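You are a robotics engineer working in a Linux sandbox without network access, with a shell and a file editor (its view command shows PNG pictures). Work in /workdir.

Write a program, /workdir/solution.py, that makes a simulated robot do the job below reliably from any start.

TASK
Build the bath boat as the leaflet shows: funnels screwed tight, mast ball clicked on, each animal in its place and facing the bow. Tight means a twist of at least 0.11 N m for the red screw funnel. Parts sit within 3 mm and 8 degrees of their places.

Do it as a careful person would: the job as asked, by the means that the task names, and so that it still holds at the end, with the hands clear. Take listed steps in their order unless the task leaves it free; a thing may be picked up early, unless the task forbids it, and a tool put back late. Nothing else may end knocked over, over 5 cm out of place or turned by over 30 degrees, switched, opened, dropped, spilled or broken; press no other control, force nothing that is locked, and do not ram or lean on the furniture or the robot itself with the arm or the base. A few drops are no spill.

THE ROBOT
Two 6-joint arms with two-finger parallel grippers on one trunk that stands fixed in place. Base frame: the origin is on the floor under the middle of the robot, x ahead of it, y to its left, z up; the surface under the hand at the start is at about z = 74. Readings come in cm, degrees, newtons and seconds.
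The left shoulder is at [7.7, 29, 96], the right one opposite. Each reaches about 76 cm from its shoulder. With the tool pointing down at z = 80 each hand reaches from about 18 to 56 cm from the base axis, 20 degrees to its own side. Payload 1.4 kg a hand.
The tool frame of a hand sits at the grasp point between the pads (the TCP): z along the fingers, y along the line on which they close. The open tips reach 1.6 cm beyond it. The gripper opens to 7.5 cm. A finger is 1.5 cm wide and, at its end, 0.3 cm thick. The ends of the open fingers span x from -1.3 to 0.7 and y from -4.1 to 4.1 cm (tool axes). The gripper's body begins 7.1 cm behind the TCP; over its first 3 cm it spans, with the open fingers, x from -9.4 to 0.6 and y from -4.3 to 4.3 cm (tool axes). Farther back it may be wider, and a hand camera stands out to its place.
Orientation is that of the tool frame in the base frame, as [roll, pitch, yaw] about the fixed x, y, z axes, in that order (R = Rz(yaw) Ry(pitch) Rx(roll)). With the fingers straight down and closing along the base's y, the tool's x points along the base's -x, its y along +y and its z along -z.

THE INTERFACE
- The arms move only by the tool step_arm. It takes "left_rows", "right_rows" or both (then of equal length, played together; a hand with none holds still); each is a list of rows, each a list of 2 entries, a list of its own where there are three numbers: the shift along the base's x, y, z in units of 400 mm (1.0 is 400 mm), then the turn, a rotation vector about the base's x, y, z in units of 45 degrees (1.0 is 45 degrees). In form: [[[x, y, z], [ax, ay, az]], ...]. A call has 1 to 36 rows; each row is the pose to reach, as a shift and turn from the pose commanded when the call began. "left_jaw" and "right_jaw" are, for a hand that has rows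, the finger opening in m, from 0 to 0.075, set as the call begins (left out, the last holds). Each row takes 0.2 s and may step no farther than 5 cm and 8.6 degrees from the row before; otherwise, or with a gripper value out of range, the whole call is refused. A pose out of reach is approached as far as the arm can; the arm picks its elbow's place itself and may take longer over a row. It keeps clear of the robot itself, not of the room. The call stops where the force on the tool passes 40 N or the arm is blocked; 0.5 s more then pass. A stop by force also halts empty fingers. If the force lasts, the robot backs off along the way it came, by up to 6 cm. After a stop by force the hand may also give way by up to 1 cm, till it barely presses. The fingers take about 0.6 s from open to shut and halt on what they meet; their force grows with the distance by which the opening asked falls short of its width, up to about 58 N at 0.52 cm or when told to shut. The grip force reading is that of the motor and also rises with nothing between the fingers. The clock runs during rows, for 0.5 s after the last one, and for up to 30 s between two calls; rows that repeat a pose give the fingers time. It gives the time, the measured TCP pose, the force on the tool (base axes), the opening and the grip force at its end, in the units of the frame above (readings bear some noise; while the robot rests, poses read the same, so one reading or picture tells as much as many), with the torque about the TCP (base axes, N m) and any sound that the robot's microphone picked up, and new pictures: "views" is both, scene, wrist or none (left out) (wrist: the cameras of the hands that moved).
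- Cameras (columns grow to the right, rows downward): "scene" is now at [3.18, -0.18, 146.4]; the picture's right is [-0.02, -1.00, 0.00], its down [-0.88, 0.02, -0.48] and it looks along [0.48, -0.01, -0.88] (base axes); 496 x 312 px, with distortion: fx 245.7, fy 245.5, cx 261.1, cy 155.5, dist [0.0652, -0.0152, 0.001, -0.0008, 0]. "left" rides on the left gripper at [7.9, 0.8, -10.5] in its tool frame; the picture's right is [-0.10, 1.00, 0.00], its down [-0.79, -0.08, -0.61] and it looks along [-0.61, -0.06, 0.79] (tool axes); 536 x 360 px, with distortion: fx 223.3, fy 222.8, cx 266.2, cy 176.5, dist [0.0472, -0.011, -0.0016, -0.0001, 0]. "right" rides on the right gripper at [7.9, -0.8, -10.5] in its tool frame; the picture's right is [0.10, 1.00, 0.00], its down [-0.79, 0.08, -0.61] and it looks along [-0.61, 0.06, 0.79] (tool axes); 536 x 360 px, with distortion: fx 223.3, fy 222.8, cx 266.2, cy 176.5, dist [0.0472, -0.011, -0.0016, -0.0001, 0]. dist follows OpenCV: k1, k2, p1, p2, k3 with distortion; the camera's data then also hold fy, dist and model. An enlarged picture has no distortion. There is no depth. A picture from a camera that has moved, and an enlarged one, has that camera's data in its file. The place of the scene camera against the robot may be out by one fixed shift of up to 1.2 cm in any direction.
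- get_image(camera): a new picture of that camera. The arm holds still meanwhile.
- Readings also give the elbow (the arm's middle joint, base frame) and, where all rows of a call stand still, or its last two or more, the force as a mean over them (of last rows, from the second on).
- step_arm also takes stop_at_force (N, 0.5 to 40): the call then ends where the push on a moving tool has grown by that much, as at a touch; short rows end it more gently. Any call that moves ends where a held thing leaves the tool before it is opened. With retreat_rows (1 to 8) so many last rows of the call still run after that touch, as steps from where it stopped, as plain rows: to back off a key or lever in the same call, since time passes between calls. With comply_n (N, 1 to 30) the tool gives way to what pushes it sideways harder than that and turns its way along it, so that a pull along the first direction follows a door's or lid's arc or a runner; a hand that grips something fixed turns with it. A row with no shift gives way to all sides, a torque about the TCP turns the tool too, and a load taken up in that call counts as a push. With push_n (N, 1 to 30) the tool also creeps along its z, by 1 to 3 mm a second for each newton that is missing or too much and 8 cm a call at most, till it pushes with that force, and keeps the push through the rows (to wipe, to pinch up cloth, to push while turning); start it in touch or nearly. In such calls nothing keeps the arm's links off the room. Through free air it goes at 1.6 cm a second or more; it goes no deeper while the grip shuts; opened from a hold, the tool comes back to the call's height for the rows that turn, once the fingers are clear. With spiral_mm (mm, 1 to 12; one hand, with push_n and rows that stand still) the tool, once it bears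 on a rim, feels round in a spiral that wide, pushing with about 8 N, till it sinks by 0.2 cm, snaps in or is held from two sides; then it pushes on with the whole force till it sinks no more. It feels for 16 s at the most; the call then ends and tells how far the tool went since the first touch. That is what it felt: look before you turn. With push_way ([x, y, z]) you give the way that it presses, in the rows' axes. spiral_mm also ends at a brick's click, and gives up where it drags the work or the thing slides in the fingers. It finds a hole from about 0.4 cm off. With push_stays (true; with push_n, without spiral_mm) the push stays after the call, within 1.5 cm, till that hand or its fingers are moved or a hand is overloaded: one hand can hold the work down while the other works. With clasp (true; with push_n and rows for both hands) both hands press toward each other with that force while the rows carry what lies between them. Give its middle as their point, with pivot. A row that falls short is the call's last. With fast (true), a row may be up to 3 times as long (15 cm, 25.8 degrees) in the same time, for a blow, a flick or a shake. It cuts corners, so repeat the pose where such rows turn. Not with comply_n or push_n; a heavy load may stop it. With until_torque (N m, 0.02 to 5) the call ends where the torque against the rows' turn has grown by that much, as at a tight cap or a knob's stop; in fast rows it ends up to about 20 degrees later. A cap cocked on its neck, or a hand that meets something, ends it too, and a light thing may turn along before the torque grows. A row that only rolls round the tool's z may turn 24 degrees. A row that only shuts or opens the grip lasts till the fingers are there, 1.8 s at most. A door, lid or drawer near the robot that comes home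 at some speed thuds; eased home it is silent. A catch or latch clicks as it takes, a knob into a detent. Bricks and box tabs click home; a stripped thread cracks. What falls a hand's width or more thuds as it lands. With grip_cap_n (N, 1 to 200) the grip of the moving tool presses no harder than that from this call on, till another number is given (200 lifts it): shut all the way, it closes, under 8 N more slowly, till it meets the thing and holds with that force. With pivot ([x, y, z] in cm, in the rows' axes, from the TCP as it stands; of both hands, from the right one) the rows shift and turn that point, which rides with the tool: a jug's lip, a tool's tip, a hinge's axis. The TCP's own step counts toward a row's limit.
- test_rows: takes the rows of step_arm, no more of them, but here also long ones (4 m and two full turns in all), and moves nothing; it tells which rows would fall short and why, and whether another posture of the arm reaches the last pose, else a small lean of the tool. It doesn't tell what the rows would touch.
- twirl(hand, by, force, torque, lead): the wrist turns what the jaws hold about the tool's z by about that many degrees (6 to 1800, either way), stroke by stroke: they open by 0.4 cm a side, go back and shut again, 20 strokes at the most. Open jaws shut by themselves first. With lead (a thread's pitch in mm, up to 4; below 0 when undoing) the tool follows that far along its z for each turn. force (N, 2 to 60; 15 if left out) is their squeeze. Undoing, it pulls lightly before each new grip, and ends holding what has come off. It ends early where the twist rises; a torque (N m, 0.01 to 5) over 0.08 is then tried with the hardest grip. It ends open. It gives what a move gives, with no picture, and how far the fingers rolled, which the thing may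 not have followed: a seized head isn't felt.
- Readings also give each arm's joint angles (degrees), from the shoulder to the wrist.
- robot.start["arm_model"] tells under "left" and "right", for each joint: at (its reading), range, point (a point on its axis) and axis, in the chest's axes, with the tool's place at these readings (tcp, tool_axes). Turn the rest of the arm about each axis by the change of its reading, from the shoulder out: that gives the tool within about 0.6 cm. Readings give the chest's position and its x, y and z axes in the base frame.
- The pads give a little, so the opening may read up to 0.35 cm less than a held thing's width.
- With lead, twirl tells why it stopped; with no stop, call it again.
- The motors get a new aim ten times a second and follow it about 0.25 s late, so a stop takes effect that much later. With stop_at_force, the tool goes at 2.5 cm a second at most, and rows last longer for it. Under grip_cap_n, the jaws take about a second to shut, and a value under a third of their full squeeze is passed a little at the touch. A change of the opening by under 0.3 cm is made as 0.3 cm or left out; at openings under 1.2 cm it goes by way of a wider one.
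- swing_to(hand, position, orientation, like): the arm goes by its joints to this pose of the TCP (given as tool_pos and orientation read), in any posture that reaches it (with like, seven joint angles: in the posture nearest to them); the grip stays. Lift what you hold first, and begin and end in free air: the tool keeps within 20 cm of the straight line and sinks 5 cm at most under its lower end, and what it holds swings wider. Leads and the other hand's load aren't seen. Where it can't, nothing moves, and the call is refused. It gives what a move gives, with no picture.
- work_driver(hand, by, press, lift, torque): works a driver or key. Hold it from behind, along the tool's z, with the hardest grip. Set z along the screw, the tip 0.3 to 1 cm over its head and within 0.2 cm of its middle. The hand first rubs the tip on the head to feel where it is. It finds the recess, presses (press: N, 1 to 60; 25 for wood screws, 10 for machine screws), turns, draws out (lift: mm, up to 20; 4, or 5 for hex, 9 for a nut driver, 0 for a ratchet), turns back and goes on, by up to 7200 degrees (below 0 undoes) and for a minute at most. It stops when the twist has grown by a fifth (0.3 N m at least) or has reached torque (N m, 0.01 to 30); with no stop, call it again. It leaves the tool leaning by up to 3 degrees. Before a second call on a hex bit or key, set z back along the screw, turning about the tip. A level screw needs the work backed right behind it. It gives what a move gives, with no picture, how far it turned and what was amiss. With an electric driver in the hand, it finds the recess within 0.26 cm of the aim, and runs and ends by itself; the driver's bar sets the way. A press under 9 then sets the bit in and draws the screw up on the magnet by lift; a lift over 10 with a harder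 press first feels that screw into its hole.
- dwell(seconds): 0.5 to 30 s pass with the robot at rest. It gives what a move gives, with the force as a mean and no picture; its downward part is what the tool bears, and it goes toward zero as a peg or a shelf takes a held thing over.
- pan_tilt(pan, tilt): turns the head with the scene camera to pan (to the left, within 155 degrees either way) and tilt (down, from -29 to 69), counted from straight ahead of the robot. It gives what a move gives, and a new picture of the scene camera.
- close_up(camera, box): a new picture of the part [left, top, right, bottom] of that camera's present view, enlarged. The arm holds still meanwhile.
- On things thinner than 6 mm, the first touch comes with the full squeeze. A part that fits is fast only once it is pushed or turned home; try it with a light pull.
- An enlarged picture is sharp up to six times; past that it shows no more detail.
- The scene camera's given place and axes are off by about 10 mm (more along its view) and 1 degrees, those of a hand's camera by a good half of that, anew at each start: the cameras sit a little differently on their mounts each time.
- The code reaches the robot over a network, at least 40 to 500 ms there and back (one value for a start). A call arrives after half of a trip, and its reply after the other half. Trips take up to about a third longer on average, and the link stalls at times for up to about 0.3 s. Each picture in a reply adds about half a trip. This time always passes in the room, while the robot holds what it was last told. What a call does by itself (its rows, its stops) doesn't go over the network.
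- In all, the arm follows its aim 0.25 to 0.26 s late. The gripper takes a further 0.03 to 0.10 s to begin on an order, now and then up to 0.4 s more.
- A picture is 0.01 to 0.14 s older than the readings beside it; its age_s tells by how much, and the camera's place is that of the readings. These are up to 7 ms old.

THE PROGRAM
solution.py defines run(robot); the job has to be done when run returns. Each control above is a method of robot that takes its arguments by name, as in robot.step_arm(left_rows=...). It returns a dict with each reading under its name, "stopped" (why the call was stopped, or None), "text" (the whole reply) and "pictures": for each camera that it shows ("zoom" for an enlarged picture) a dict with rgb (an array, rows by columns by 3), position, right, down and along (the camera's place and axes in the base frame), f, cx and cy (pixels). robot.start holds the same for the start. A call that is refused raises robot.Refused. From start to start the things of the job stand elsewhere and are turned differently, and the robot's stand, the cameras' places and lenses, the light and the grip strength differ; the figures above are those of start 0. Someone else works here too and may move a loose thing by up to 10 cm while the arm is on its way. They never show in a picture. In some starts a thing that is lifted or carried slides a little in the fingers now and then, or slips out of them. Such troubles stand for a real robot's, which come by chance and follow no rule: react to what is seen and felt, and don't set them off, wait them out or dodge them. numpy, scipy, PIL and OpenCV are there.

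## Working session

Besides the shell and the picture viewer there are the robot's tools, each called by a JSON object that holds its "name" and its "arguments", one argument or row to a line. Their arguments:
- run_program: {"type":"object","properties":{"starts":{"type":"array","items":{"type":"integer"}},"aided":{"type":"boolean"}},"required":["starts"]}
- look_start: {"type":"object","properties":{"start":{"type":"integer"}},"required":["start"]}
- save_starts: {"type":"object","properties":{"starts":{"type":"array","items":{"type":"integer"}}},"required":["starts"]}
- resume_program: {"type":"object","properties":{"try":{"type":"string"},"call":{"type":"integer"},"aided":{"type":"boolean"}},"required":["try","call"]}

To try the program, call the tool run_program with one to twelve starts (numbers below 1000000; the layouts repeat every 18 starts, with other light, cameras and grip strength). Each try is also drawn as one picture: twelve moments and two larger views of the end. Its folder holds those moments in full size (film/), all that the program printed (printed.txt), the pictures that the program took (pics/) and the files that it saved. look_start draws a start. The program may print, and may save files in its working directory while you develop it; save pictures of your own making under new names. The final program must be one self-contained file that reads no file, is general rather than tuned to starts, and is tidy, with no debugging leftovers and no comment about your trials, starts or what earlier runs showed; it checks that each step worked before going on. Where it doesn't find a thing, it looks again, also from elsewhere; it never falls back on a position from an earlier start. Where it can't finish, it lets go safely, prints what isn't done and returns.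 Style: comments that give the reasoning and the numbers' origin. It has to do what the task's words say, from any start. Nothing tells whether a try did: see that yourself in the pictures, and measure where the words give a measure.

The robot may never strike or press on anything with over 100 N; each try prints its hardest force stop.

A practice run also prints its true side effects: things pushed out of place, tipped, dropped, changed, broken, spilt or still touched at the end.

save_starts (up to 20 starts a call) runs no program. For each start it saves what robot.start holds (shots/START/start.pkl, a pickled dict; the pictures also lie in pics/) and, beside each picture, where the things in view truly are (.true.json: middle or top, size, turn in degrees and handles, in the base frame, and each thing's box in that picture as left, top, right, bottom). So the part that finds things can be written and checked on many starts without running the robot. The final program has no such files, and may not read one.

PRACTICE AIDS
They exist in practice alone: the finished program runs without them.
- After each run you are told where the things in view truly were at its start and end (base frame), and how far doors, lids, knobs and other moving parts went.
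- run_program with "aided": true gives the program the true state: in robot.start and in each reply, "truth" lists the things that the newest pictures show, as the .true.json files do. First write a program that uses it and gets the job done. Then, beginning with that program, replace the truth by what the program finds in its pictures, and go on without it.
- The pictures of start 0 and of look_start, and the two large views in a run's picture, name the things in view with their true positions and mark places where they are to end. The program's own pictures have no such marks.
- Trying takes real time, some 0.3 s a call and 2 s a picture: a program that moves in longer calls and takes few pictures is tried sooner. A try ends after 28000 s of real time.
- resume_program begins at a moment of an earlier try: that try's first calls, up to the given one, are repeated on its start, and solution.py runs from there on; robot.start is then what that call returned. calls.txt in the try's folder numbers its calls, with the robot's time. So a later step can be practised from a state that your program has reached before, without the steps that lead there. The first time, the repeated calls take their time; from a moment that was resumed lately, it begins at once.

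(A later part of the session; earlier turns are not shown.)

```bash
cd /workdir && cat src/60_planner.py
```

```text
# --------------------------------------------------------------------------
# Choosing the arm and the grip
# --------------------------------------------------------------------------

SPARE = 0.7     # room (cm) beside each finger on the way to a part
RELEASE = 0.45  # and when it is let go
SWEEP = 180     # degrees of one screwing stroke


class Seat:
    """Where a part goes: a pose on its support (None: the table). entry: the height over that
    pose at which it first meets what it goes into or over. point: where it does, in its own
    axes. fall: how far it has still to go when it is let go, if the fingers can't follow it."""

    def __init__(self, support, local, entry=0.0, point=(0, 0, 0), fall=0.0):
        self.support, self.local, self.entry, self.fall = support, local, entry, fall
        self.point = np.array(point, float)

    @property
    def T(self):
        return self.local if self.support is None else self.support.T @ self.local


def drop_bad_grips(kind):
    """Keeps the grips in which the open hand doesn't touch the part itself, nor the table if
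    the part always stands. A hand that is only a little too low is raised."""
    lowest = (hand_middles(kind.grips, kind.widths)[..., 2] - HAND[:, 3]).min(1)
    for poses in (kind.approaches, kind.grips):
        poses[:, 2, 3] += np.where(lowest > -0.2, np.clip(0.08 - lowest, 0, None), 0)
    middles = hand_middles(kind.approaches, kind.widths + 2 * RELEASE)
    good = (clearance(middles, HAND[:, 3], part_columns(Part('', kind))) > 0) & ((lowest > -0.2) | bool(kind.rests))
    for name in ('approaches', 'grips', 'widths', 'costs'):
        setattr(kind, name, getattr(kind, name)[good])


def posture_costs(arm, poses, openings, columns, rise, least=0.2):
    """What speaks against each hand pose (inf: it can't be taken). The hand must also get
    to rise (cm) above it, and keep the least distance from everything."""
    q, above = arm.postures(poses), poses.copy()
    above[..., 2, 3] += rise
    above = arm.postures(above)
    margin, slant = np.minimum(arm.linkage.margin(q), arm.linkage.margin(above)), slant_of(poses)
    costs, good = np.full(margin.shape, np.inf), (margin > 5 * least) & (slant < 68 - 10 * least)
    if good.any():
        middles, radii = arm_spheres(arm, q[good], np.broadcast_to(openings, good.shape)[good])
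        room, height = clearance(middles, radii, columns, 1.5), over_table(middles, radii)
        sight = np.linspace(arm.camera.local[:3, 3], (0, 0, 0), 10)[1:-2] @ poses[good, :3, :3].transpose(0, 2, 1)
        view = clearance((sight + poses[good, None, :3, 3]).astype(np.float32), np.zeros(7, np.float32), columns, 0.8)
        # A slanting hand is imprecise, as are a nearly straight elbow and a wrist bent far to the side.
        costs[good] = (np.where((room < least) | (height < least - 0.4), np.inf, 2.5 * (1.5 - room) ** 2)
                       + 20 * np.maximum(0, 0.07 - height) + np.maximum(0, 1 - margin[good] / 8) + 3 * (0.8 - view)
                       + (slant[good] / 42) ** 2 + np.maximum(0, 35 - np.degrees(above[good, 2])) / 8
                       + q[good, 4] ** 2 + 0.1 * q[good, 5] ** 2
                       + sum(5 * np.exp(-10 * ((q[good] - bad) ** 2).sum(1)) for bad in arm.shunned))
    return costs


def awkwardness(sites):
    """The boat is best built broadside on, with the stern to the left, and near enough
    for the hands to come down straight on the mast's top and on the far socket."""
    return (0.3 * np.abs(sites[..., 0, 3] - 34) + 0.12 * np.abs(sites[..., 1, 3] + 3)
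            + 2 * np.abs(np.arctan2(sites[..., 0, 0], -sites[..., 1, 0])))


class Planner(Bench):
    def __init__(self, robot):
        super().__init__(robot)
        for kind in self.kinds.values():
            drop_bad_grips(kind)

    def free_arms(self):
        return [arm for arm in self.arms if arm.held is None]

    def holder(self, part):
        return next((arm for arm in self.arms if arm.held is part), None)

    def obstacles(self, arm, part):
        """The other arm counts only while it holds something else; otherwise it can make way."""
        return self.columns(arm, [part], self.other(arm).held not in (None, part))

    def pick_costs(self, arm, part, T):
        """A table of costs: the turns that leave the part as it is, by its grips."""
        kind = part.kind
        return kind.costs + posture_costs(arm, T @ kind.turns[:, None] @ kind.approaches,
                                          np.minimum(kind.widths + 2 * SPARE, 7.5), self.obstacles(arm, part), 0)

    def place_costs(self, arm, part, seat, anew=False):
        """The same for letting go. A part that is held has just the one grip, unless it is taken anew."""
        kind = part.kind
        grips, widths, least = kind.grips, kind.widths, 0.2
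        if part is arm.held and not anew:   # the grip is never quite as planned
            grips, widths, least = inverse(part.local)[None], arm.opening + 0.2, 0.0
        costs = posture_costs(arm, raised(seat.T, seat.fall) @ kind.turns[:, None] @ grips,
                              np.minimum(widths + 2 * RELEASE, 7.5), self.obstacles(arm, part),
                              seat.entry + 1 - seat.fall, least)
        if seat.support is None:
            return costs
        if part.name == 'funnel':   # from there the hand has to turn clockwise
            costs = np.mean([np.roll(costs, k, 0) for k in range(SWEEP // ROUND + 1)], 0)
        # A slanting hand sees the seat edge on, and its wrist gives way when it has to press.
        harmless, scale = (10, 4) if part.name == 'ball' else (20, 8)
        return costs + (np.maximum(slant_of(grips) - harmless, 0) / scale) ** 2

    def later_costs(self, part, seat, arms):
        """For each arm, what its grips are going to cost at the seat, if there is one."""
        return {arm: self.place_costs(arm, part, seat, anew=True).min(0) if seat else 0 for arm in arms}

    def best_grip(self, part, later):
        """Cost, arm, and the numbers of the turn and of the grip that suit both ends."""
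        options = []
        for arm, costs in later.items():
            costs = costs + self.pick_costs(arm, part, part.T)
            options.append((costs.min(), arm, *np.unravel_index(costs.argmin(), costs.shape)))
        return min(options, key=lambda option: option[0])

    def standing_room(self, part, poses, without=()):
        """At each pose, the part's distance from the other things and its overhang at the table's front."""
        points = part.kind.points[apply(poses[0], part.kind.points)[:, 2] < TABLE + 6]
        points = (points @ poses[:, :3, :3].transpose(0, 2, 1) + poses[:, None, :3, 3]).astype(np.float32)
        riders = [other for other in self.parts if part in other.lineage()]
        columns = self.columns(self.arms[0], riders + list(without), other_arm=False)
        return (clearance(points, np.zeros(points.shape[1], np.float32), columns, 5),
                self.front - points[:, :, 0].min(1))

    def free_places(self, part, xs, ys, yaws, without=(), rest=np.eye(4)):
        """Poses on the table where the part could be put, and its distances from the others."""
        poses = np.array([upright(x, y, TABLE, yaw) for x in xs for y in ys for yaw in yaws]) @ rest
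        room, overhang = self.standing_room(part, poses, without)
        good = (room > 1) & (overhang <= part.kind.radius / 6)
        return poses[good], room[good]

    def stopover(self, part, seat, first=None):
        """Where to put a part down and take it anew if no one grip suits both ends, and the cost.
        first: for each arm that may do the first leg, what its grips cost where the part is now."""
        kind, holder = part.kind, self.holder(part)
        arms = self.free_arms() + ([holder] if holder else [])
        first = first or ({holder: 0} if holder else {arm: self.pick_costs(arm, part, part.T).min(0) for arm in arms})

        def search(poses, room, last):
            best = (np.inf, None)
            for tried, k in enumerate(np.argsort(self.random.uniform(0, 2, len(poses)) - room)[:600]):
                stop = Seat(None, poses[k])
                cost = min((costs + self.place_costs(arm, part, stop)).min() for arm, costs in first.items())
                cost += 0.1 * (5 - room[k]) ** 2
                if cost < best[0]:
                    cost += min((costs + self.pick_costs(arm, part, stop.T)).min() for arm, costs in last.items())
                    best = min(best, (cost, stop), key=lambda option: option[0])
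                if tried > 60 and best[0] < 4 + tried / 30:
                    break
            return best

        xs, ys = np.arange(self.front, 57, 2.5), np.arange(-42, 43, 3.0)
        best = search(*self.free_places(part, xs, ys, [0] if kind.symmetry == ROUND else range(0, kind.symmetry, 15)),
                      self.later_costs(part, seat, arms))
        if best[1] is None and kind.rests and (slant_of(inverse(part.local)) > 56 if holder else not standing(part.T)):
            # It can't be stood up as it lies, so it is first laid down in a handier way.
            places = [self.free_places(part, xs[::2], ys[::2], range(0, 360, 30), rest=rest) for rest in kind.rests]
            best = search(*map(np.concatenate, zip(*places)),
                          {arm: np.where(slant_of(kind.grips) < 52, 3, np.inf) for arm in arms})
        return best

    def viewpoint(self, arm, target, elevations, groups, columns, taken=np.zeros(3)):
        """A posture in which the hand's camera looks down at the target by that many degrees and
        sees most of each group of points. taken: another camera's line of sight, to be crossed."""
        bearing, elevation, distance, aside, ahead = self.random.uniform(
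            (0, elevations[0], 20, -40, 0), (360, elevations[1], 38, 40, 30), (3000, 5)).T
        sights = (turns(2, np.radians(bearing)) @ turns(1, np.radians(elevation)))[:, :, 0]
        poses = np.array([hand_pose(*row) for row in zip(target - distance[:, None] * sights, bearing + aside,
                                                         90 - elevation - ahead)]) @ pose(-arm.camera.local[:3, 3])
        cameras, q = poses @ arm.camera.local, arm.postures(poses)
        # Only the top third of the picture is free of the hand's own fingers.
        u, v = (arm.eye.lens.pixels(np.einsum('nij,ni->nj', cameras[:, :3, :3], sights)) / arm.eye.lens.size).T
        usable = np.flatnonzero((np.abs(u - 0.5) < 0.33) & (np.abs(v - 0.22) < 0.1) & (arm.linkage.margin(q) > 5)
                                & (q[:, 2] < math.radians(125)))
        if len(usable):
            middles, radii = arm_spheres(arm, q[usable], arm.opening)
            usable = usable[(clearance(middles, radii, columns, 4) > 3.5) & (over_table(middles, radii) > 6)][:70]
        things = [thing for thing in self.scenery() if arm.hand not in thing.lineage() and thing is not arm.forearm]
        points = np.vstack(groups)
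        weights = [1 / (4 + np.sum((group - target) ** 2, 1)) for group in groups]
        weights = block_diag(*[weight / weight.sum() for weight in weights])
        costs = {k: distance[k] / 25 + (sights[k] @ taken) ** 2 + 0.1 * q[k, 4] ** 2
                 - 4 * np.sqrt(weights @ visible(arm.eye.lens, cameras[k], points, things)).sum() for k in usable}
        for k in sorted(costs, key=costs.get)[:8]:
            if route(arm, q[k], self.columns(arm, other_arm=self.other(arm).held is not None))[0] > 1.5:
                return costs[k], q[k]
        return np.inf, None

    def building_sites(self):
        """Poses for the hull where the deck lay at first, or close by; the best one first."""
        x, y = self.first_seen[0][:2, 3]
        poses, room = self.free_places(self.hull, x + np.arange(-6, 12), y + np.arange(-12, 13, 1.5),
                                       (-102, -96, -90, -84, -78), [self.deck] * (not self.hull.done))
        return poses[np.argsort(awkwardness(poses) + 0.35 * np.maximum(3.5 - room, 0) ** 2)]

    def seat(self, part):
        hull, deck = self.hull, self.deck
        placed = {other.name: other for other in self.parts if other.done}
        second = part.name in placed
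        animal, _, piece = part.name.partition(' ')
        if piece == 'body':
            return Seat(deck, upright(*SOCKETS[animal], DECK_TOP - SOCKET_DEPTH), SOCKET_DEPTH)
        if piece == 'head':
            body = placed[animal + ' body']
            return Seat(body, pose((0, 0, body.kind.height - PEG)), PEG)
        if part.name == 'mast':
            return Seat(deck, pose((MAST_X, 0, DECK_TOP - SOCKET_DEPTH)), SOCKET_DEPTH)
        if part.name in ('buoy', 'pennant', 'ball'):
            z = {'buoy': 1.6 + 1.2 * second, 'pennant': 8.5, 'ball': 11.55}[part.name]
            return Seat(placed['mast'], pose((0, 0, z)), 12.7 - z)
        if part.name == 'ballast':
            return Seat(hull, pose((1.5, 0, 0.45)), 0.8, fall=0.25)
        if part.name == 'wheel':   # its paddles enter between the bearings before the axle does
            return Seat(hull, pose((-16.8, 0, 1.06)), 3.45, (0, 0, 2.11), 0.8)
        x, z = {'deck': (0, 4.5), 'cabin': (-7.5, 4.5 + DECK_TOP), 'roof': (-7.5, 8.5 + DECK_TOP),
                'funnel': (POSTS[not second], 9.5 + DECK_TOP)}[part.name]
        return Seat(hull, pose((x, 0, z)), 12.3 - z, (-7.5 if part is deck else 0, 0, 0))
```

```bash
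cd /workdir && cat src/35_parts.py src/25_shapes.py
```

```text
# --------------------------------------------------------------------------
# What the planner knows of each kind of part
# --------------------------------------------------------------------------

# The hand's tilts against a part's own axis; the outermost are for parts that have fallen over.
TILTS = (-120, -90, -60, -30, -22, -12, 0, 10, 20, 30, 38, 45, 50, 54, 58, 62, 90, 120)
ROUND = 15   # a round part is tried in steps of this many degrees
ALL_YAWS = range(0, 360, ROUND)
FULL_SQUEEZE = 200   # as grip_cap_n, this lifts the cap


def crosswise(within):
    """The yaws at which the fingers close across the part's x, give or take that many degrees."""
    return [yaw for yaw in ALL_YAWS if abs(wrapped(yaw, 180)) <= within]


def grips(at, width, yaws, depths, cost=0.0, leans=(0,), askew=0, short=False):
    """Rows of (the hand's pose in the part's axes before it shuts, and after, width, cost). The
    point at lies between the pads, depth (cm) from the fingertips; deeper grips hold better.
    At yaw 0 the fingers close along the part's y; a lean turns the hand about the part's x.
    A part with flat sides may be taken askew by some degrees: it squares up. A round one at the
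    very end of the arm's reach may be taken short of its middle, as far as friction holds it."""
    rows = []
    for yaw, tilt, depth, lean, skew in itertools.product(yaws, TILTS, depths, leans, {0, askew, -askew}):
        hand = pose(R=about('x', lean)) @ hand_pose((0, 0, 0), yaw, tilt) @ pose((0.1, 0, depth - 1.6))
        slant = math.radians(abs(skew))
        rows.append((upright(*at, skew) @ hand, pose(at) @ hand, width / math.cos(slant) + 1.5 * math.tan(slant),
                     cost + (lean / 35) ** 2 + 0.6 * (max(depths) - depth) + 8 * slant))
        if short and 45 <= tilt <= 58 and depth == min(depths):
            for share, extra in ((0.27, 5), (0.55, 9)):   # of the radius
                back = shifted(pose(at) @ hand, about('z', yaw)[:, 0] * -share * width / 2)
                rows.append((back, back, width, cost + extra))
    return rows


def cylinder(radius, bottom, top, x=0.0, y=0.0):
    return x, y, bottom, top, radius, radius, radius


def fallen_poses(shape, symmetry):
    """The ways in which a part may lie: its centre of gravity is lower there than in all poses
    nearby. That centre is only guessed, so two heights are tried."""
    points = np.unique(shape.vertices.round(2), axis=0)
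    corners = shape.vertices[shape.triangles]
    volumes = np.linalg.det(corners)
    centre = volumes @ corners.sum(1) / (4 * volumes.sum())
    rolls = [0] if symmetry == ROUND else range(0, symmetry, 5)
    options = np.array([about('y', tip) @ about('z', roll) for tip in range(0, 181, 3) for roll in rolls])
    ups, found = options[:, 2], []
    bottoms = (ups @ points.T).min(1)
    for shift in (-0.2, 0.2):
        heights = ups @ (centre + (0, 0, shift)) - bottoms
        for k in np.argsort(heights):
            if (ups[k, 2] < 0.8 and all(ups[k] @ T[2, :3] < 0.9 for T in found)
                    and heights[k] <= heights[ups @ ups[k] > 0.985].min() + 1e-3):
                found.append(pose((*-(options[k] @ centre)[:2], -bottoms[k]), options[k]))
    return found


class Kind:
    """blocks: upright boxes (x, y, bottom, top, half length, half width, corner radius) that
    enclose the part. symmetry: the smallest turn about z that leaves it as it is. holds: its
    grips. squeeze: N, ample for a few grams. topples: it may come to lie on its side."""

    def __init__(self, shape, blocks, symmetry, holds, squeeze=25, topples=False):
        self.squeeze, self.rests = squeeze, fallen_poses(shape, symmetry) if topples else []
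        self.shape, self.blocks, self.symmetry = shape, np.array(blocks, np.float32), symmetry
        self.approaches, self.grips, self.widths, self.costs = [np.array(column) for column in zip(*holds)]
        self.doubted = []   # places where one seemed to be but couldn't be taken
        self.turns = np.array([upright(0, 0, 0, yaw) for yaw in range(0, 360, symmetry)])
        low, high = shape.vertices.min(0), shape.vertices.max(0)
        self.middle, self.height = (low + high) / 2, high[2]
        self.radius = np.linalg.norm(shape.vertices - self.middle, axis=1).max()
        # What a first search goes by: its colours, the height of its bulk and its half width.
        self.paints = [paint for paint in np.unique(shape.face_paint) if paint != PAINT['black']
                       and (paint != PAINT['white'] or np.all(shape.face_paint == paint))]
        self.grey = all(length(PAINT_FEATURES[paint, 1:]) < 0.1 for paint in self.paints)
        self.bulk = 0.7 if self.height > 4 * (high - low)[1] else min(self.height / 2, 2.5)
        self.girth = (high - low)[:2].min() / 2
        # Points along its edges and across a wide underside stand for it where distances are checked.
        points = np.linspace(*shape.vertices[shape.edges.T], 13).reshape(-1, 3)
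        cells = np.round(points / (0.7 + self.radius / 12)).astype(int)
        self.points = np.vstack([points[np.unique(cells, axis=0, return_index=True)[1]]] + [
            (x + u, y + v, bottom) for x, y, bottom, _, long, wide, _ in blocks
            for u in np.arange(2.3 - long, long - 1.5, 2.3) for v in np.arange(2.3 - wide, wide - 1.5, 2.3)])


def hull_kind():
    """Taken by one of its posts, or by its bow if those are too far away."""
    blocks = [(-3, 0, 0, 0.4, 11, 5, 0), (-13.8, 0, 0, 4.5, 0.25, 6, 0), (10.3, 0, 0, 4.5, 3.5, 3.9, 3.2)]
    blocks += [cylinder(0.5, 0, 12.3, x) for x in POSTS]
    for side in (1, -1):
        blocks += [(-5.5, 5.5 * side, 0, 4.5, 8.5, 0.55, 0), (5.2, 5 * side, 0, 4.5, 2.4, 0.8, 0),
                   (-16.25, 3.3 * side, 1.6, 4.5, 2.25, 0.6, 0)]
    holds = (grips((POSTS[1], 0, 9), 1.0, ALL_YAWS, (1.8,))
             + grips((POSTS[0], 0, 9), 1.0, (75, 90, 105, 255, 270, 285), (1.8,), cost=3)
             + grips((12.3, 0, 3.9), 3.2, (0, 180), (0.6,), cost=8))
    return Kind(hull_shape(), blocks, 360, holds, FULL_SQUEEZE)


def deck_kind():
    """Too wide for the gripper, so it is taken by either rail, abreast of its centre of gravity."""
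    blocks = [(-5.5, 0, 0, 1.46, 8.5, 6, 0), (4, 0, 0, 1.46, 8, 5.7, 4.5), (11, 0, 0, 1.46, 3, 2.6, 2.4)]
    holds = []
    for y in (5.6, -5.6):
        blocks.append((-5.5, y, 1.46, 2.8, 8, 0.23, 0))
        holds += grips((-1.8, y, 2.25), 0.45, (0, 180), (0.6,))
    return Kind(deck_shape(), blocks, 360, holds, FULL_SQUEEZE)


def body_kind(animal):
    neck = 6.0 if animal == 'giraffe' else 3.8
    blocks = [cylinder(1.4, 0, 3.2), cylinder(0.9, 0, neck), cylinder(0.5, 0, neck + 1)]
    holds = grips((0, 0, 2.3), 2.8, range(0, 90, 15), (0.5, 0.8), short=True)
    return Kind(body_shape(animal), blocks, 90, holds, topples=True)


def head_kind(animal):
    """The fingers keep off the muzzle if they can; the lion is held by the rim of its mane."""
    blocks = [cylinder(1.4, 0, 2.6), (1.6, 0, 0.3, 1.7, 0.8, 0.55, 0), (-0.2, 0, 2, 3.5, 0.5, 1.1, 0)]
    if animal == 'lion':
        holds = grips((-0.3, 0, 1.7), 3.45, crosswise(15), (0.9, 1.3), leans=(-24, -12, 0, 12, 24))
    else:
        holds = grips((0, 0, 1.3), 2.8, crosswise(45), (0.6, 0.9), short=True)
    holds += grips((0.3, 0, 1.3), 3.7, ALL_YAWS, (0.6,), cost=6)
    return Kind(head_shape(animal), blocks, 360, holds, topples=True)


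def all_kinds():
    kinds = {
        'hull': hull_kind(),
        'deck': deck_kind(),
        'wheel': Kind(
            wheel_shape(),
            [(0, 0, 0, 4.2, 1.3, 2.5, 0), (0, 0, 1.9, 2.3, 2.4, 2.5, 0), (0, 0, 1.7, 2.5, 0.4, 4.3, 0)], 180,
            grips((0, 0, 3.7), 5, (0,), (0.7,), askew=20) + grips((0, 0, 2.1), 4.8, (90,), (0.6,), cost=3)),
        'ballast': Kind(
            ballast_shape(), [(0, 0, 0, 1.6, 2.5, 1.1, 0)], 180,
            grips((0, 0, 1.3), 2.2, (0,), (0.55,), askew=25) + grips((0, 0, 1.3), 5, (90,), (0.55,), cost=1),
            topples=True),
        'cabin': Kind(
            cabin_shape(), [(0, 0, 0, 4, 4.4, 2.6, 0.5)], 180,
            grips((0, 0, 2.6), 5.2, (0,), (0.8, 1.4), askew=22)),
        'roof': Kind(
            roof_shape(), [(0, 0, 0, 1, 4.8, 2.9, 0.8)], 180,
            grips((0, 0, 0.6), 5.8, (0,), (0.3, 0.45), askew=16)),
        'funnel': Kind(
            funnel_shape(), [cylinder(1.2, 0, 3.6)], ROUND,
            grips((0, 0, 2.2), 2.4, (0,), (0.8, 1.4), short=True), topples=True),
        'mast': Kind(
            mast_shape(), [cylinder(1.4, 0, 1.5), cylinder(0.5, 0, 8.4), cylinder(0.33, 0, 12.7)], ROUND,
            grips((0, 0, 7.4), 1.0, (0,), (1.2,)) + grips((0, 0, 4), 1.0, (0,), (0.6,), cost=2), topples=True),
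        'buoy': Kind(
            buoy_shape(), [cylinder(1.88, 0, 1.2)], ROUND,
            grips((0, 0, 0.6), 3.75, (0,), (0.3, 0.45), short=True)),
        'pennant': Kind(
            pennant_shape(), [cylinder(1.1, 0, 0.5), cylinder(0.75, 0, 3), (-2.2, 0, 1.2, 3, 1.6, 0.1, 0)], 360,
            grips((0, 0, 2.1), 1.5, crosswise(30), (0.7, 1.3)) + grips((0, 0, 2.1), 1.5, crosswise(30), (0.4,), cost=2),
            topples=True),
        'ball': Kind(
            ball_shape(), [cylinder(1.07, 0, 1.95)], ROUND,
            grips((0, 0, 0.9), 2.15, (0,), (0.45, 0.65)))}
    for animal in SOCKETS:
        kinds[animal + ' body'], kinds[animal + ' head'] = body_kind(animal), head_kind(animal)
    return kinds
# --------------------------------------------------------------------------
# The parts' shapes (cm), measured in close-up pictures. Each stands on z = 0;
# on the boat x points to the bow and y to port.
# --------------------------------------------------------------------------

POSTS = (-10.2, -4.8)                                   # x of the hull's two posts
SOCKETS = {'fox': (0.1, 2.8), 'lion': (0.1, -2.8), 'giraffe': (9.7, 0.0)}
FUR = {'fox': 'orange', 'lion': 'tan', 'giraffe': 'yellow'}   # also the colour of its socket
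MAST_X = 4.8
DECK_TOP, SOCKET_DEPTH, PEG = 1.40, 1.0, 0.90            # PEG: height of a body's square neck peg
FORWARD = about('y', 90)      # takes a shape's axis to x
SIDEWAYS = about('x', 90)     # takes a shape's y to z


def boat_outline(port_side):
    half = np.array(port_side, float)
    return np.vstack([half * (1, -1), half[-2::-1]])


GUNWALE = boat_outline([(-14, 6), (2.93, 6), (7.49, 5.19), (11.28, 3.20), (14, 0)])


def hull_shape():
    keel = boat_outline([(-14, 5.04), (1.79, 5.04), (5.80, 4.07), (8.67, 2.33), (11.05, 0)])
    wall = boat_outline([(1, -1), (-0.1, -1), (-0.3, -1), (-0.7, -0.8), (-1.4, 0)]) * 0.45
    s = Shape().loft([level(keel, 0), level(GUNWALE, 4.5), level(GUNWALE + wall, 4.5), level(keel + wall, 0.45)],
                     'blue')
    s.sharp[3 * len(keel):4 * len(keel)] = False
    for x in POSTS:
        s.lathe([(0.49, 0.2), (0.49, 11.97), (0.29, 12.30)], 'blue', pose((x, 0, 0)), 24)
    for y in (2.7, -3.9):
        for side, end in ((-1, -18.5), (1, -14)):
            cheek = [(end, 2.78), (-16.8 + side * 0.45, 2.78), (-16.8 + side * 0.45, 4.08),
                     (-16.8 + side * 0.73, 4.5), (end, 4.5)]
            s.prism(np.array(cheek[::-side]), y, y + 1.2, 'blue', pose(R=SIDEWAYS))
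        s.prism(rectangle(4.5, 1.13, -16.25, 2.215), y, y + 1.2, 'blue', pose(R=SIDEWAYS))
    middle, long, wide, rib, stub, top = 1.50, 5.20, 2.40, 0.30, 1.38, 1.25   # the ballast's cradle
    for sx in (1, -1):
        s.prism(rectangle(rib, wide + 2 * rib, middle + sx * (long + rib) / 2), 0.4, top, 'blue')
        for sy in (1, -1):
            s.prism(rectangle(stub, rib, middle + sx * (long - stub) / 2, sy * (wide + rib) / 2), 0.4, top, 'blue')
    return s


def deck_shape():
    top = DECK_TOP
    s = Shape().prism(GUNWALE, 0, top, 'cream').mark(circle(1.46, MAST_X), top, 'shade', 'cream')
    for side in (1, -1):
        s.prism(rectangle(15.95, 0.46, -5.50, side * 5.61), top, 2.8, 'white')
    for x in POSTS:
        s.mark(circle(0.57, x), top, 'shade', 'cream')
    frame, socket = 3.07, 1.90
    for animal, place in SOCKETS.items():
        s.mark(rectangle(frame, frame, *place), top + 0.01, FUR[animal], 'cream', filled=True)
        s.mark(rectangle(socket, socket, *place), top + 0.02, 'shade', FUR[animal], filled=True)
    return s


def cabin_shape():
    long, wide = 8.77, 5.17
    s = Shape().prism(rectangle(long, wide, radius=0.54), 0, 4, 'white')
    for x in (-2.7, 2.7):
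        s.mark(circle(0.57, x), 4, 'shade', 'white')
    for yaw in (0, 90, 180, 270):
        T = upright(0, 0, 2.33, yaw) @ pose(R=FORWARD)
        wall = (wide if yaw % 180 else long) / 2
        for y in np.array([-1, 0, 1] if yaw % 180 else [0]) * 2.60:
            s.mark(circle(0.86, 0, y, 24), wall + 0.04, 'yellow', 'white', T)
            s.mark(circle(0.58, 0, y, 24), wall + 0.08, 'navy', 'yellow', T)
    return s


def roof_shape():
    s = Shape().prism(rectangle(9.6, 5.8, radius=0.86), 0, 1, 'green')
    for x in (-2.7, 2.7):
        s.mark(circle(0.57, x), 1, 'green', 'green')
    return s


def ballast_shape():
    long, wide, high, bevel = 4.97, 2.17, 1.60, 0.10
    side, lid = rectangle(long, wide, radius=0.18), rectangle(long - 2 * bevel, wide - 2 * bevel, radius=0.1)
    return Shape().loft([level(lid, 0), level(side, bevel), level(side, high - bevel), level(lid, high)], 'steel')


def wheel_shape():
    """It rests on two of its six paddles, with the axle along y."""
    T = pose((0, 0, 2.11), SIDEWAYS)
    axle, reach, rim, inner = 0.39, 2.38, 2.01, 1.59
    s = Shape().lathe([(axle - 0.1, -4.3), (axle, -4.2), (axle, 4.2), (axle - 0.1, 4.3)], 'white', T, 20)
    s.prism(circle(0.91, n=12), -2.5, 2.5, 'red', T)
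    for k in range(6):
        s.prism(rectangle(reach - 0.4, 0.24, reach / 2 + 0.2), -2.5, 2.5, 'red', T @ upright(0, 0, 0, 60 * k))
    for z in (-2.5, 2.3):
        s.ring([(inner, z), (rim, z), (rim, z + 0.2), (inner, z + 0.2)], 'red', T)
    return s


def funnel_shape():
    foot, cap, band = 1.20, 1.23, 2.57
    return Shape().lathe([(foot, 0), (foot, band), (cap, band + 0.001), (cap, 3.6), (0.9, 3.6)],
                         ['red', 'black', 'black', 'black'])


def ball_shape():
    radius, middle = 1.07, 0.89
    a = np.linspace(math.acos(middle / radius), np.pi, 14)
    return Shape().lathe(np.column_stack([radius * np.sin(a), middle - radius * np.cos(a)]), 'red', creases=False)


def mast_shape():
    foot, step, shaft, shoulder, top = 1.40, 1.52, 0.49, 8.46, 0.32
    return Shape().lathe([(foot, 0), (foot, step), (shaft, step), (shaft, shoulder), (top, shoulder),
                          (top, 12.40), (0.16, 12.7)], 'brown')


def buoy_shape():
    a = np.arange(16) * np.pi / 8
    return Shape().ring(list(np.column_stack([1.25 + 0.63 * np.sin(a), 0.59 * (1 - np.cos(a))])), 'stripes',
                        creases=False)


def pennant_shape():
    flange, step, tube, bore = 1.10, 0.48, 0.75, 0.37
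    s = Shape().lathe([(flange, 0), (flange, step), (tube, step), (tube, 3), (bore, 3), (bore, 1)], 'yellow')
    return s.prism(np.array([(-3.78, 2.08), (-0.6, 0.75), (-0.6, 3.00)]), -0.1, 0.1, 'yellow', pose(R=SIDEWAYS))


def body_shape(animal):
    profile = [(1.20, 1.00), (1.40, 1.40), (1.40, 2.80), (0.90, 3.80)]
    if animal == 'giraffe':
        profile.append((0.75, profile[-1][1] + 2.2))
    plinth, peg, tip, neck = 1.80, 0.80, 0.66, profile[-1][1]
    s = Shape().prism(rectangle(plinth, plinth), 0, profile[0][1], FUR[animal]).lathe(profile, FUR[animal])
    return s.loft([level(rectangle(peg, peg), neck), level(rectangle(peg, peg), neck + 0.80),
                   level(rectangle(tip, tip), neck + PEG)], FUR[animal])


def head_shape(animal):
    fur = FUR[animal]
    s = Shape().lathe([(0.97, 0), (1.28, 0.34), (1.35, 0.48), (1.42, 1.16), (1.30, 1.88), (0.95, 2.32),
                       (0.62, 2.57), (0, 2.70)], fur, creases=False)
    tip, snout, nose = {'fox': (0.24, 2.29, 2.40), 'giraffe': (0.51, 2.19, 2.20), 'lion': (0.51, 1.70, 1.69)}[animal]
    s.lathe([(0.64, 1.31), (tip, snout)], 'white', pose((0, 0, 0.98), FORWARD), 20, False)
    s.ball((nose, 0, 1.07), 0.21, 'black')
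    for side in (1, -1):
        s.ball((1.1, side * 0.6, 1.8), 0.16, 'black')
        if animal == 'fox':
            s.loft([level(circle(0.49, 0, side * 0.76, 12), 2.00), level(circle(0.06, 0, side * 0.75, 12), 3.38)],
                   fur, creases=False)
        if animal == 'giraffe':
            s.ball((0, side * 1.16, 2.22), 0.29, fur).ball((0, side * 0.42, 3.26), 0.24, 'brown')
            s.prism(circle(0.14, 0, side * 0.41, 10), 2.5, 3.2, fur)
        if animal == 'lion':
            s.ball((0.10, side * 1.14, 2.25), 0.36, fur)
    if animal == 'lion':
        mane = circle(1, n=24) * np.tile([1.78, 1.52], 12)[:, None]
        s.prism(mane, -0.65, -0.05, 'brown', pose((0, 0, 1.80), about('x', -173) @ FORWARD))
    return s


# A finger in the tool's axes, from its root to its tip: z, x of its back and of its front
# (camera) edge, y of its inner and of its outer face.
FINGER = np.array([(-6.45, -7.0, 0.65, 0.41, 2.30), (-3.95, -5.45, 0.62, 0.25, 1.86),
                   (-2.45, -4.05, 0.60, 0.15, 1.25), (-1.25, -2.95, 0.58, 0.08, 0.77),
                   (0.37, -1.55, 0.57, 0.00, 0.49), (1.45, -0.31, 0.54, 0.01, 0.31),
                   (1.60, -0.27, 0.50, 0.06, 0.16)])


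def finger_shape(side):
    rings = [level((np.array([(front, inner), (front, outer), (back, min(outer, inner + 0.15)), (back, inner)])
                    * (1, side))[::side], z) for z, back, front, inner, outer in FINGER]
    s = Shape().loft(rings, ['any'] + ['black'] * (len(rings) - 2))
    s.sharp[:] = False
    return s


def hand_shape():
    """The gripper's body, wrist and camera, only as something that hides other things."""
    s = Shape().prism(rectangle(10.6, 10, -4.1), -11, -6.6, 'any').prism(circle(3.6, -4.4, n=10), -27, -11, 'any')
    s.prism(circle(0.8, n=6), 0, 8.5, 'any', pose((-1.5, 0, -13.2), about('y', 78)))
    return s.prism(rectangle(4, 4.4, 8.3), -13.6, -9.8, 'any')
```

```bash
cd /workdir && cat src/70_handling.py
```

```text
# --------------------------------------------------------------------------
# Picking and placing
# --------------------------------------------------------------------------

PITCH = 0.2          # of the funnels' thread (cm), from how far they sink with each turn
THREAD = 1.2         # and its length
TIGHT = 0.2          # N m: nearly twice what is asked, since the twist is read only roughly
ROLL_FRICTION = 0.08  # what the wrist's torque reads while it turns freely


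class Handler(Seeker):
    def over(self, part, hand):
        """By how much the hand must rise for its fingertips to be level with the part's top."""
        return max(part.points()[:, 2].max() - apply(hand, (0, 0, 1.6))[2], 0) + 0.3

    def grasp(self, part, later):
        """Shuts on the part with the arm and the grip that suit what comes later.
        Gives the arm, and the hand's pose in the part's axes."""
        kind = part.kind
        for attempt in range(4):
            cost, arm, turn, k = self.best_grip(part, later)
            if cost == np.inf:
                raise Trouble(f'the {part.name} is out of reach')
            planned = part.T @ kind.turns[turn] @ kind.approaches[k]
            self.make_way(arm)
            self.go(arm, lifted(arm, arm.posture(planned), min(self.over(part, planned), 7) + 2.5))
            arm.set_jaws(kind.widths[k] + 2 * SPARE)
            arm.stroke(arm.modelled(arm.target))
            self.refind(arm, part)
            goal = part.T @ kind.turns[turn] @ kind.approaches[k]
            change = difference(goal, planned)
            if (length(change[:3]) < 1.5 and length(change[3:]) < 0.25 * (1 + attempt)
                    and self.pick_costs(arm, part, part.T)[turn, k] < np.inf):
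                break
            if self.best_grip(part, {arm: later[arm]})[0] < cost + 2:
                later = {arm: later[arm]}
        else:
            raise Trouble(f"the {part.name} doesn't keep still")
        self.come_down(arm, part, goal)
        miss = inverse(goal) @ arm.hand.T
        arm.set_jaws(0, 6, grip_cap_n=kind.squeeze)
        trace('grip', part, arm, cost, 'tilt', 180 - lean_of(goal), 'miss', miss[:3, 3], 'width', kind.widths[k], arm.opening,
              np.degrees(arm.q).round())
        if arm.opening < 0.6 * kind.widths[k] - 0.1:
            arm.set_jaws(kind.widths[k] + 2 * SPARE)
            arm.shunned.append(arm.q)
            raise Trouble(f'the fingers missed the {part.name}')
        # The pads centre the part between them and square it up; the rest of the miss stays.
        stays = pose(miss[:3, 3] * (1, 0, 1), rotation(rotation_vector(miss[:3, :3]) * (0, 1, 0)))
        return arm, kind.grips[k] @ stays

    def come_down(self, arm, part, goal):
        """With the elbow nearly straight a stroke may miss by millimetres; the next one allows for that."""
        q, aim = arm.posture(goal), goal
        arm.stroke(arm.modelled(lifted(arm, q, self.over(part, goal) + 0.5)))
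        arm.slide(arm.modelled(lifted(arm, q, 0.6)))
        for _ in range(3):
            arm.stroke(aim, free=False)
            miss = (goal - arm.hand.T)[:3, 3]
            trace('come down', part, miss)
            if length(miss) < 0.3:
                break
            aim = shifted(aim, np.clip(0.6 * miss, -0.3, 0.3))
        arm.settle()
        if length(miss) > 0.75:
            arm.shunned.append(q)
            raise Trouble(f"the fingers don't get round the {part.name}")

    def leave(self, arm, part):
        arm.slide(arm.modelled(lifted(arm, arm.target, min(self.over(part, arm.hand.T), 7) + 1.5)))

    def pick(self, part, later):
        arm, grip = self.grasp(part, later)
        part.parent, part.local, arm.held = arm.hand, inverse(grip), part
        arm.free_bias, arm.load_width, arm.taken_at, arm.fumbles = arm.bias.copy(), arm.opening, arm.q, 0
        arm.load_doubt, arm.load_support = grip_doubt(part, (0.15, 0.06, 0.15), (1.5, 2, 3)), 0.0
        arm.slide(arm.modelled(lifted(arm, arm.target, 3)))
        self.check_load(arm)
        return arm

    def let_go(self, arm, seat):
        """Opens just enough, and leaves straight upward."""
        part, arm.bias = arm.held, arm.free_bias
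        arm.settle()
        arm.set_jaws(arm.opening + 0.2 + 2 * RELEASE)
        part.attach(seat.support)
        part.local = raised(part.local, -max(misfit(part, seat)[0][2], 0) if seat.fall else 0)
        arm.held = None
        self.leave(arm, part)

    def tow_plan(self):
        """A better site to which the boat can slide freely, one of the parts that the posts
        run through as a handle, and what that handle's grips cost on the way."""
        hull, start = self.hull, self.hull.local
        handles = [part for part in self.parts if part.done and part.name in ('hull', 'deck', 'cabin', 'roof')]
        for site in self.building_sites()[:150:3]:
            way = np.array([between(start, site, share) for share in np.linspace(0, 1, 30)])
            room = self.standing_room(hull, way)[0]
            if awkwardness(site) < awkwardness(start) - 0.5 and room.min() > min(room[0], 1) - 0.2:
                later = {handle: dict.fromkeys(self.free_arms(), 0) for handle in handles}
                for hull.local, handle, arm in itertools.product(way[14::15], handles, self.free_arms()):
                    later[handle][arm] += self.pick_costs(arm, handle, handle.T)
                hull.local = start
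                costs = {handle: self.best_grip(handle, later[handle])[0] for handle in handles}
                handle = min(costs, key=costs.get)
                if costs[handle] < np.inf:
                    return site, handle, later[handle]

    def tow(self, site, handle, later):
        hull = self.hull
        arm, _ = self.grasp(handle, later)
        start, hold = hull.local, inverse(hull.local) @ arm.hand.T
        self.site, self.boat_moved = site, True
        try:
            arm.follow([arm.posture(between(start, site, share) @ hold) for share in np.linspace(0, 1, 36)[1:]])
        finally:
            hull.local = levelled(arm.hand.T @ inverse(hold))
            arm.settle()
            arm.set_jaws(arm.opening + 2 * SPARE)
        trace('tow', handle, arm, start, site, hull.local)
        self.leave(arm, handle)

    def trim(self, pennant):
        """Under the ball the pennant can't be lifted any more. The fingers turn it
        by closing on its flag where that ought to be, 20 degrees at a time."""
        seat, opening = self.seat(pennant), 4.0

        def pinches():
            turn = misfit(pennant, seat)[2]
            return seat.T @ upright(0, 0, 0, turn - np.clip(turn, -20, 20)) @ np.array(
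                [row[0] for row in grips((-2.9, 0, 2.3), 0, (0, 180), (0.6,))])

        costs = [posture_costs(arm, pinches(), opening, self.obstacles(arm, pennant), 0) for arm in self.arms]
        number, k = np.unravel_index(np.argmin(costs), np.shape(costs))
        arm = self.arms[number]
        if np.min(costs) == np.inf:
            raise Trouble("the pennant's flag is out of reach")
        self.make_way(arm)
        self.go(arm, lifted(arm, arm.posture(pinches()[k]), 4))
        arm.set_jaws(opening)
        arm.stroke(arm.modelled(arm.target))
        self.refind(arm, pennant)
        self.come_down(arm, pennant, pinches()[k])
        arm.set_jaws(0.25, 6)
        pennant.local = pennant.local @ upright(0, 0, 0, -np.clip(misfit(pennant, seat)[2], -20, 20))
        arm.set_jaws(opening)
        self.leave(arm, pennant)

    def place(self, arm, seat):
        part = arm.held
        costs = self.place_costs(arm, part, seat).ravel()
        if costs.min() == np.inf:
            raise Trouble(f"the {part.name} can't be put in place as it is held")
        part.local = part.local @ inverse(part.kind.turns[costs.argmin()])   # a turn that leaves it as it is

        def goal(height, aside=(0, 0), yaw=0):
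            """The hand's pose with the part that far over its seat."""
            if seat.support is None:
                return raised(seat.T, height) @ inverse(part.local)
            return seat.T @ upright(*aside, height, yaw) @ inverse(part.local)

        self.make_way(arm)
        if seat.support is not None:
            self.check_boat()
        self.go(arm, lifted(arm, arm.posture(goal(seat.entry + 1)), 2))
        arm.stroke(goal(seat.entry + 1), tip=apply(part.T, seat.point))
        if seat.support is not None or part.kind.rests:
            ends = [arm.posture(goal(0, yaw=-angle)) for angle in range(0, SWEEP * (part.name == 'funnel') + 1, 30)]
            self.post_observer(arm, part, apply(raised(seat.T, seat.entry), seat.point),
                               ends[:1] + [lifted(arm, q, max(9, seat.entry + 3)) for q in ends])
        if seat.support is None:
            self.check_load(arm)
            arm.stroke(goal(0.7))
            arm.slide(goal(-0.3), 0.3)
        else:
            part.support, part.home = seat.support, seat.local
            self.hover(arm, seat, goal)
            {'funnel': self.screw, 'ball': self.click}.get(part.name, self.insert)(arm, seat, goal)
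        self.let_go(arm, seat)
        if part.done:   # felt to be tight, or heard to click
            part.local = part.home
        else:
            self.confirm(arm, part, seat)
        if self.observer is not None:
            self.park(self.observer)

    def hover(self, arm, seat, goal):
        """Brings the held part to rest just over its seat."""
        for attempt in range(4):
            shift, lean, turn = self.measure(arm, seat)
            if attempt and length(shift[:2]) < 0.15 and lean < 2 and abs(turn) < 2:
                break
            if self.place_costs(arm, arm.held, seat).ravel()[0] == np.inf and (lean > 6 or abs(turn) > 6):
                raise Trouble(f'the {arm.held.name} has shifted too far in the fingers')
            arm.stroke(goal(seat.entry + 0.7), tip=apply(arm.held.T, seat.point))

    def enter(self, arm, seat, goal, entered):
        """Comes down, with 2 N at most, till the part has entered. A miss leaves it resting on
        the rim, where it is measured to aim better. Gives the aim that worked."""
        part, aside = arm.held, np.zeros(2)
        for attempt in range(12):
            # The cameras may be half a millimetre out, so later tries feel round their aim.
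            probe = 0.03 * math.sqrt(max(attempt - 2, 0)) * np.array([math.cos(2.4 * attempt), math.sin(2.4 * attempt)])
            arm.stroke(goal(seat.entry - 0.6, aside + probe), free=False, tip=apply(part.T, seat.point))
            trace('try', part, attempt, *misfit(part, seat), 'entry', seat.entry, 'aside', aside, probe)
            shift = self.measure(arm, seat)[0]
            if entered(shift):
                return aside + probe
            aside -= np.clip(0.3 * (shift[:2] - probe), -0.1, 0.1)
        arm.fumbles += 1
        arm.shunned.append(arm.q)
        raise Trouble(f"the {part.name} doesn't find its place")

    def insert(self, arm, seat, goal):
        def entered(shift):
            return shift[2] < seat.entry - 0.28 and length(shift[:2]) < 0.4

        def down(shift):
            return shift[2] < seat.fall + 0.2

        for attempt in range(4):
            if not entered(misfit(arm.held, seat)[0]):
                aside = self.enter(arm, seat, goal, entered)
                if not (seat.fall and down(misfit(arm.held, seat)[0])):
                    arm.slide(goal(seat.fall or -0.4, aside), 0.4)
            else:   # it binds on the way, so it is drawn back a little and set straight
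                arm.stroke(goal(seat.fall - 0.2 - 0.2 * attempt), free=False)
            trace('down', arm.held, *misfit(arm.held, seat))
            if down(misfit(arm.held, seat)[0]) or down(self.measure(arm, seat)[0]):
                return
        raise Trouble(f"the {arm.held.name} doesn't go down")

    def click(self, arm, seat, goal):
        """Presses the ball on, harder and harder till it is heard to take."""
        self.enter(arm, seat, goal, lambda shift: shift[2] < seat.entry - 0.4 and length(shift[:2]) < 0.2)
        arm.settle()
        arm.set_jaws(0, 3, grip_cap_n=FULL_SQUEEZE)
        for force in range(4, 33, 4):
            reply = arm.bear([force - 2, force, force])
            trace('press', force, *misfit(arm.held, seat), np.degrees(arm.q - arm.target).round(1))
            heard = 'snap' in reply['text'] or 'click' in reply['text']
            if heard:
                break
        arm.bear(np.linspace(force, 0, 5))
        arm.held.done = heard or self.measure(arm, seat)[0][2] < 0.15
        if not arm.held.done:
            arm.fumbles += 1
            raise Trouble("the ball doesn't click on")

    def funnel_height(self, arm, seat, guess):
        """How far the funnel on its post has still to go."""
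        part, grip = arm.held, arm.held.local
        part.parent, part.local = seat.support, raised(seat.local, guess)
        try:
            self.locate(arm, part, spread((0.03, 0.03, 0.06), (0.5, 0.5, 0.01)))
            return misfit(part, seat)[0][2]
        except Trouble:
            return guess
        finally:
            part.parent, part.local = arm.hand, grip

    def screw(self, arm, seat, goal):
        """Runs the funnel down in half turns of the hand, then tightens it. Once it is on the
        thread, the hand never rises with it: the boat would come along."""
        part, height = arm.held, THREAD
        self.enter(arm, seat, goal, lambda shift: length(shift[:2]) < 0.08)

        def turn(angles, **options):
            """Gives whether the hand got there."""
            try:
                arm.follow([arm.posture(goal(height + PITCH * angle / 360, yaw=angle)) for angle in angles], **options)
            except Stopped:
                return False
            return True

        def tighten():
            """The boat would turn along at 0.13 N m; 10 N from above hold it for three times that."""
            arm.bear([3, 6, 10])
            twists = [0, 0]
            for angle in range(-3, -90, -3):
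                if min(twists[-2:]) > TIGHT or not turn([angle + 1.5, angle], force=10):
                    break
                twists.append(arm.twist - ROLL_FRICTION)
                trace('tighten', angle, arm.twist, np.degrees(arm.q - arm.target).round(1))
            arm.settle()
            arm.bear([6, 3, 0])
            return min(twists[-2:]) > TIGHT

        home = False
        for _ in range(24):
            yaw = yaw_of(arm.hand.T)
            if home and height < 0.25:
                part.done = tighten()
                if part.done:
                    return
            else:   # slowly near the end, since the stop comes a quarter of a second late
                home = not turn(np.linspace(0, -SWEEP, 24 if height > 0.3 else 46)[1:], force=1.5, until_torque=0.06)
            angle = wrapped(yaw_of(arm.hand.T) - yaw + 90) - 90
            height = self.funnel_height(arm, seat, height + PITCH * angle / 360)
            trace('turn', angle, 'twist', arm.twist, 'height', height)
            arm.settle()
            arm.set_jaws(arm.load_width + 2 * SPARE)
            turn(np.linspace(angle, 0, 24))
            with contextlib.suppress(Stopped):
                arm.stroke(goal(height))
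            arm.settle()
            arm.set_jaws(0, 6, grip_cap_n=40 if home else 12)
        self.let_go(arm, seat)
        raise Failure("a funnel doesn't get tight")
```

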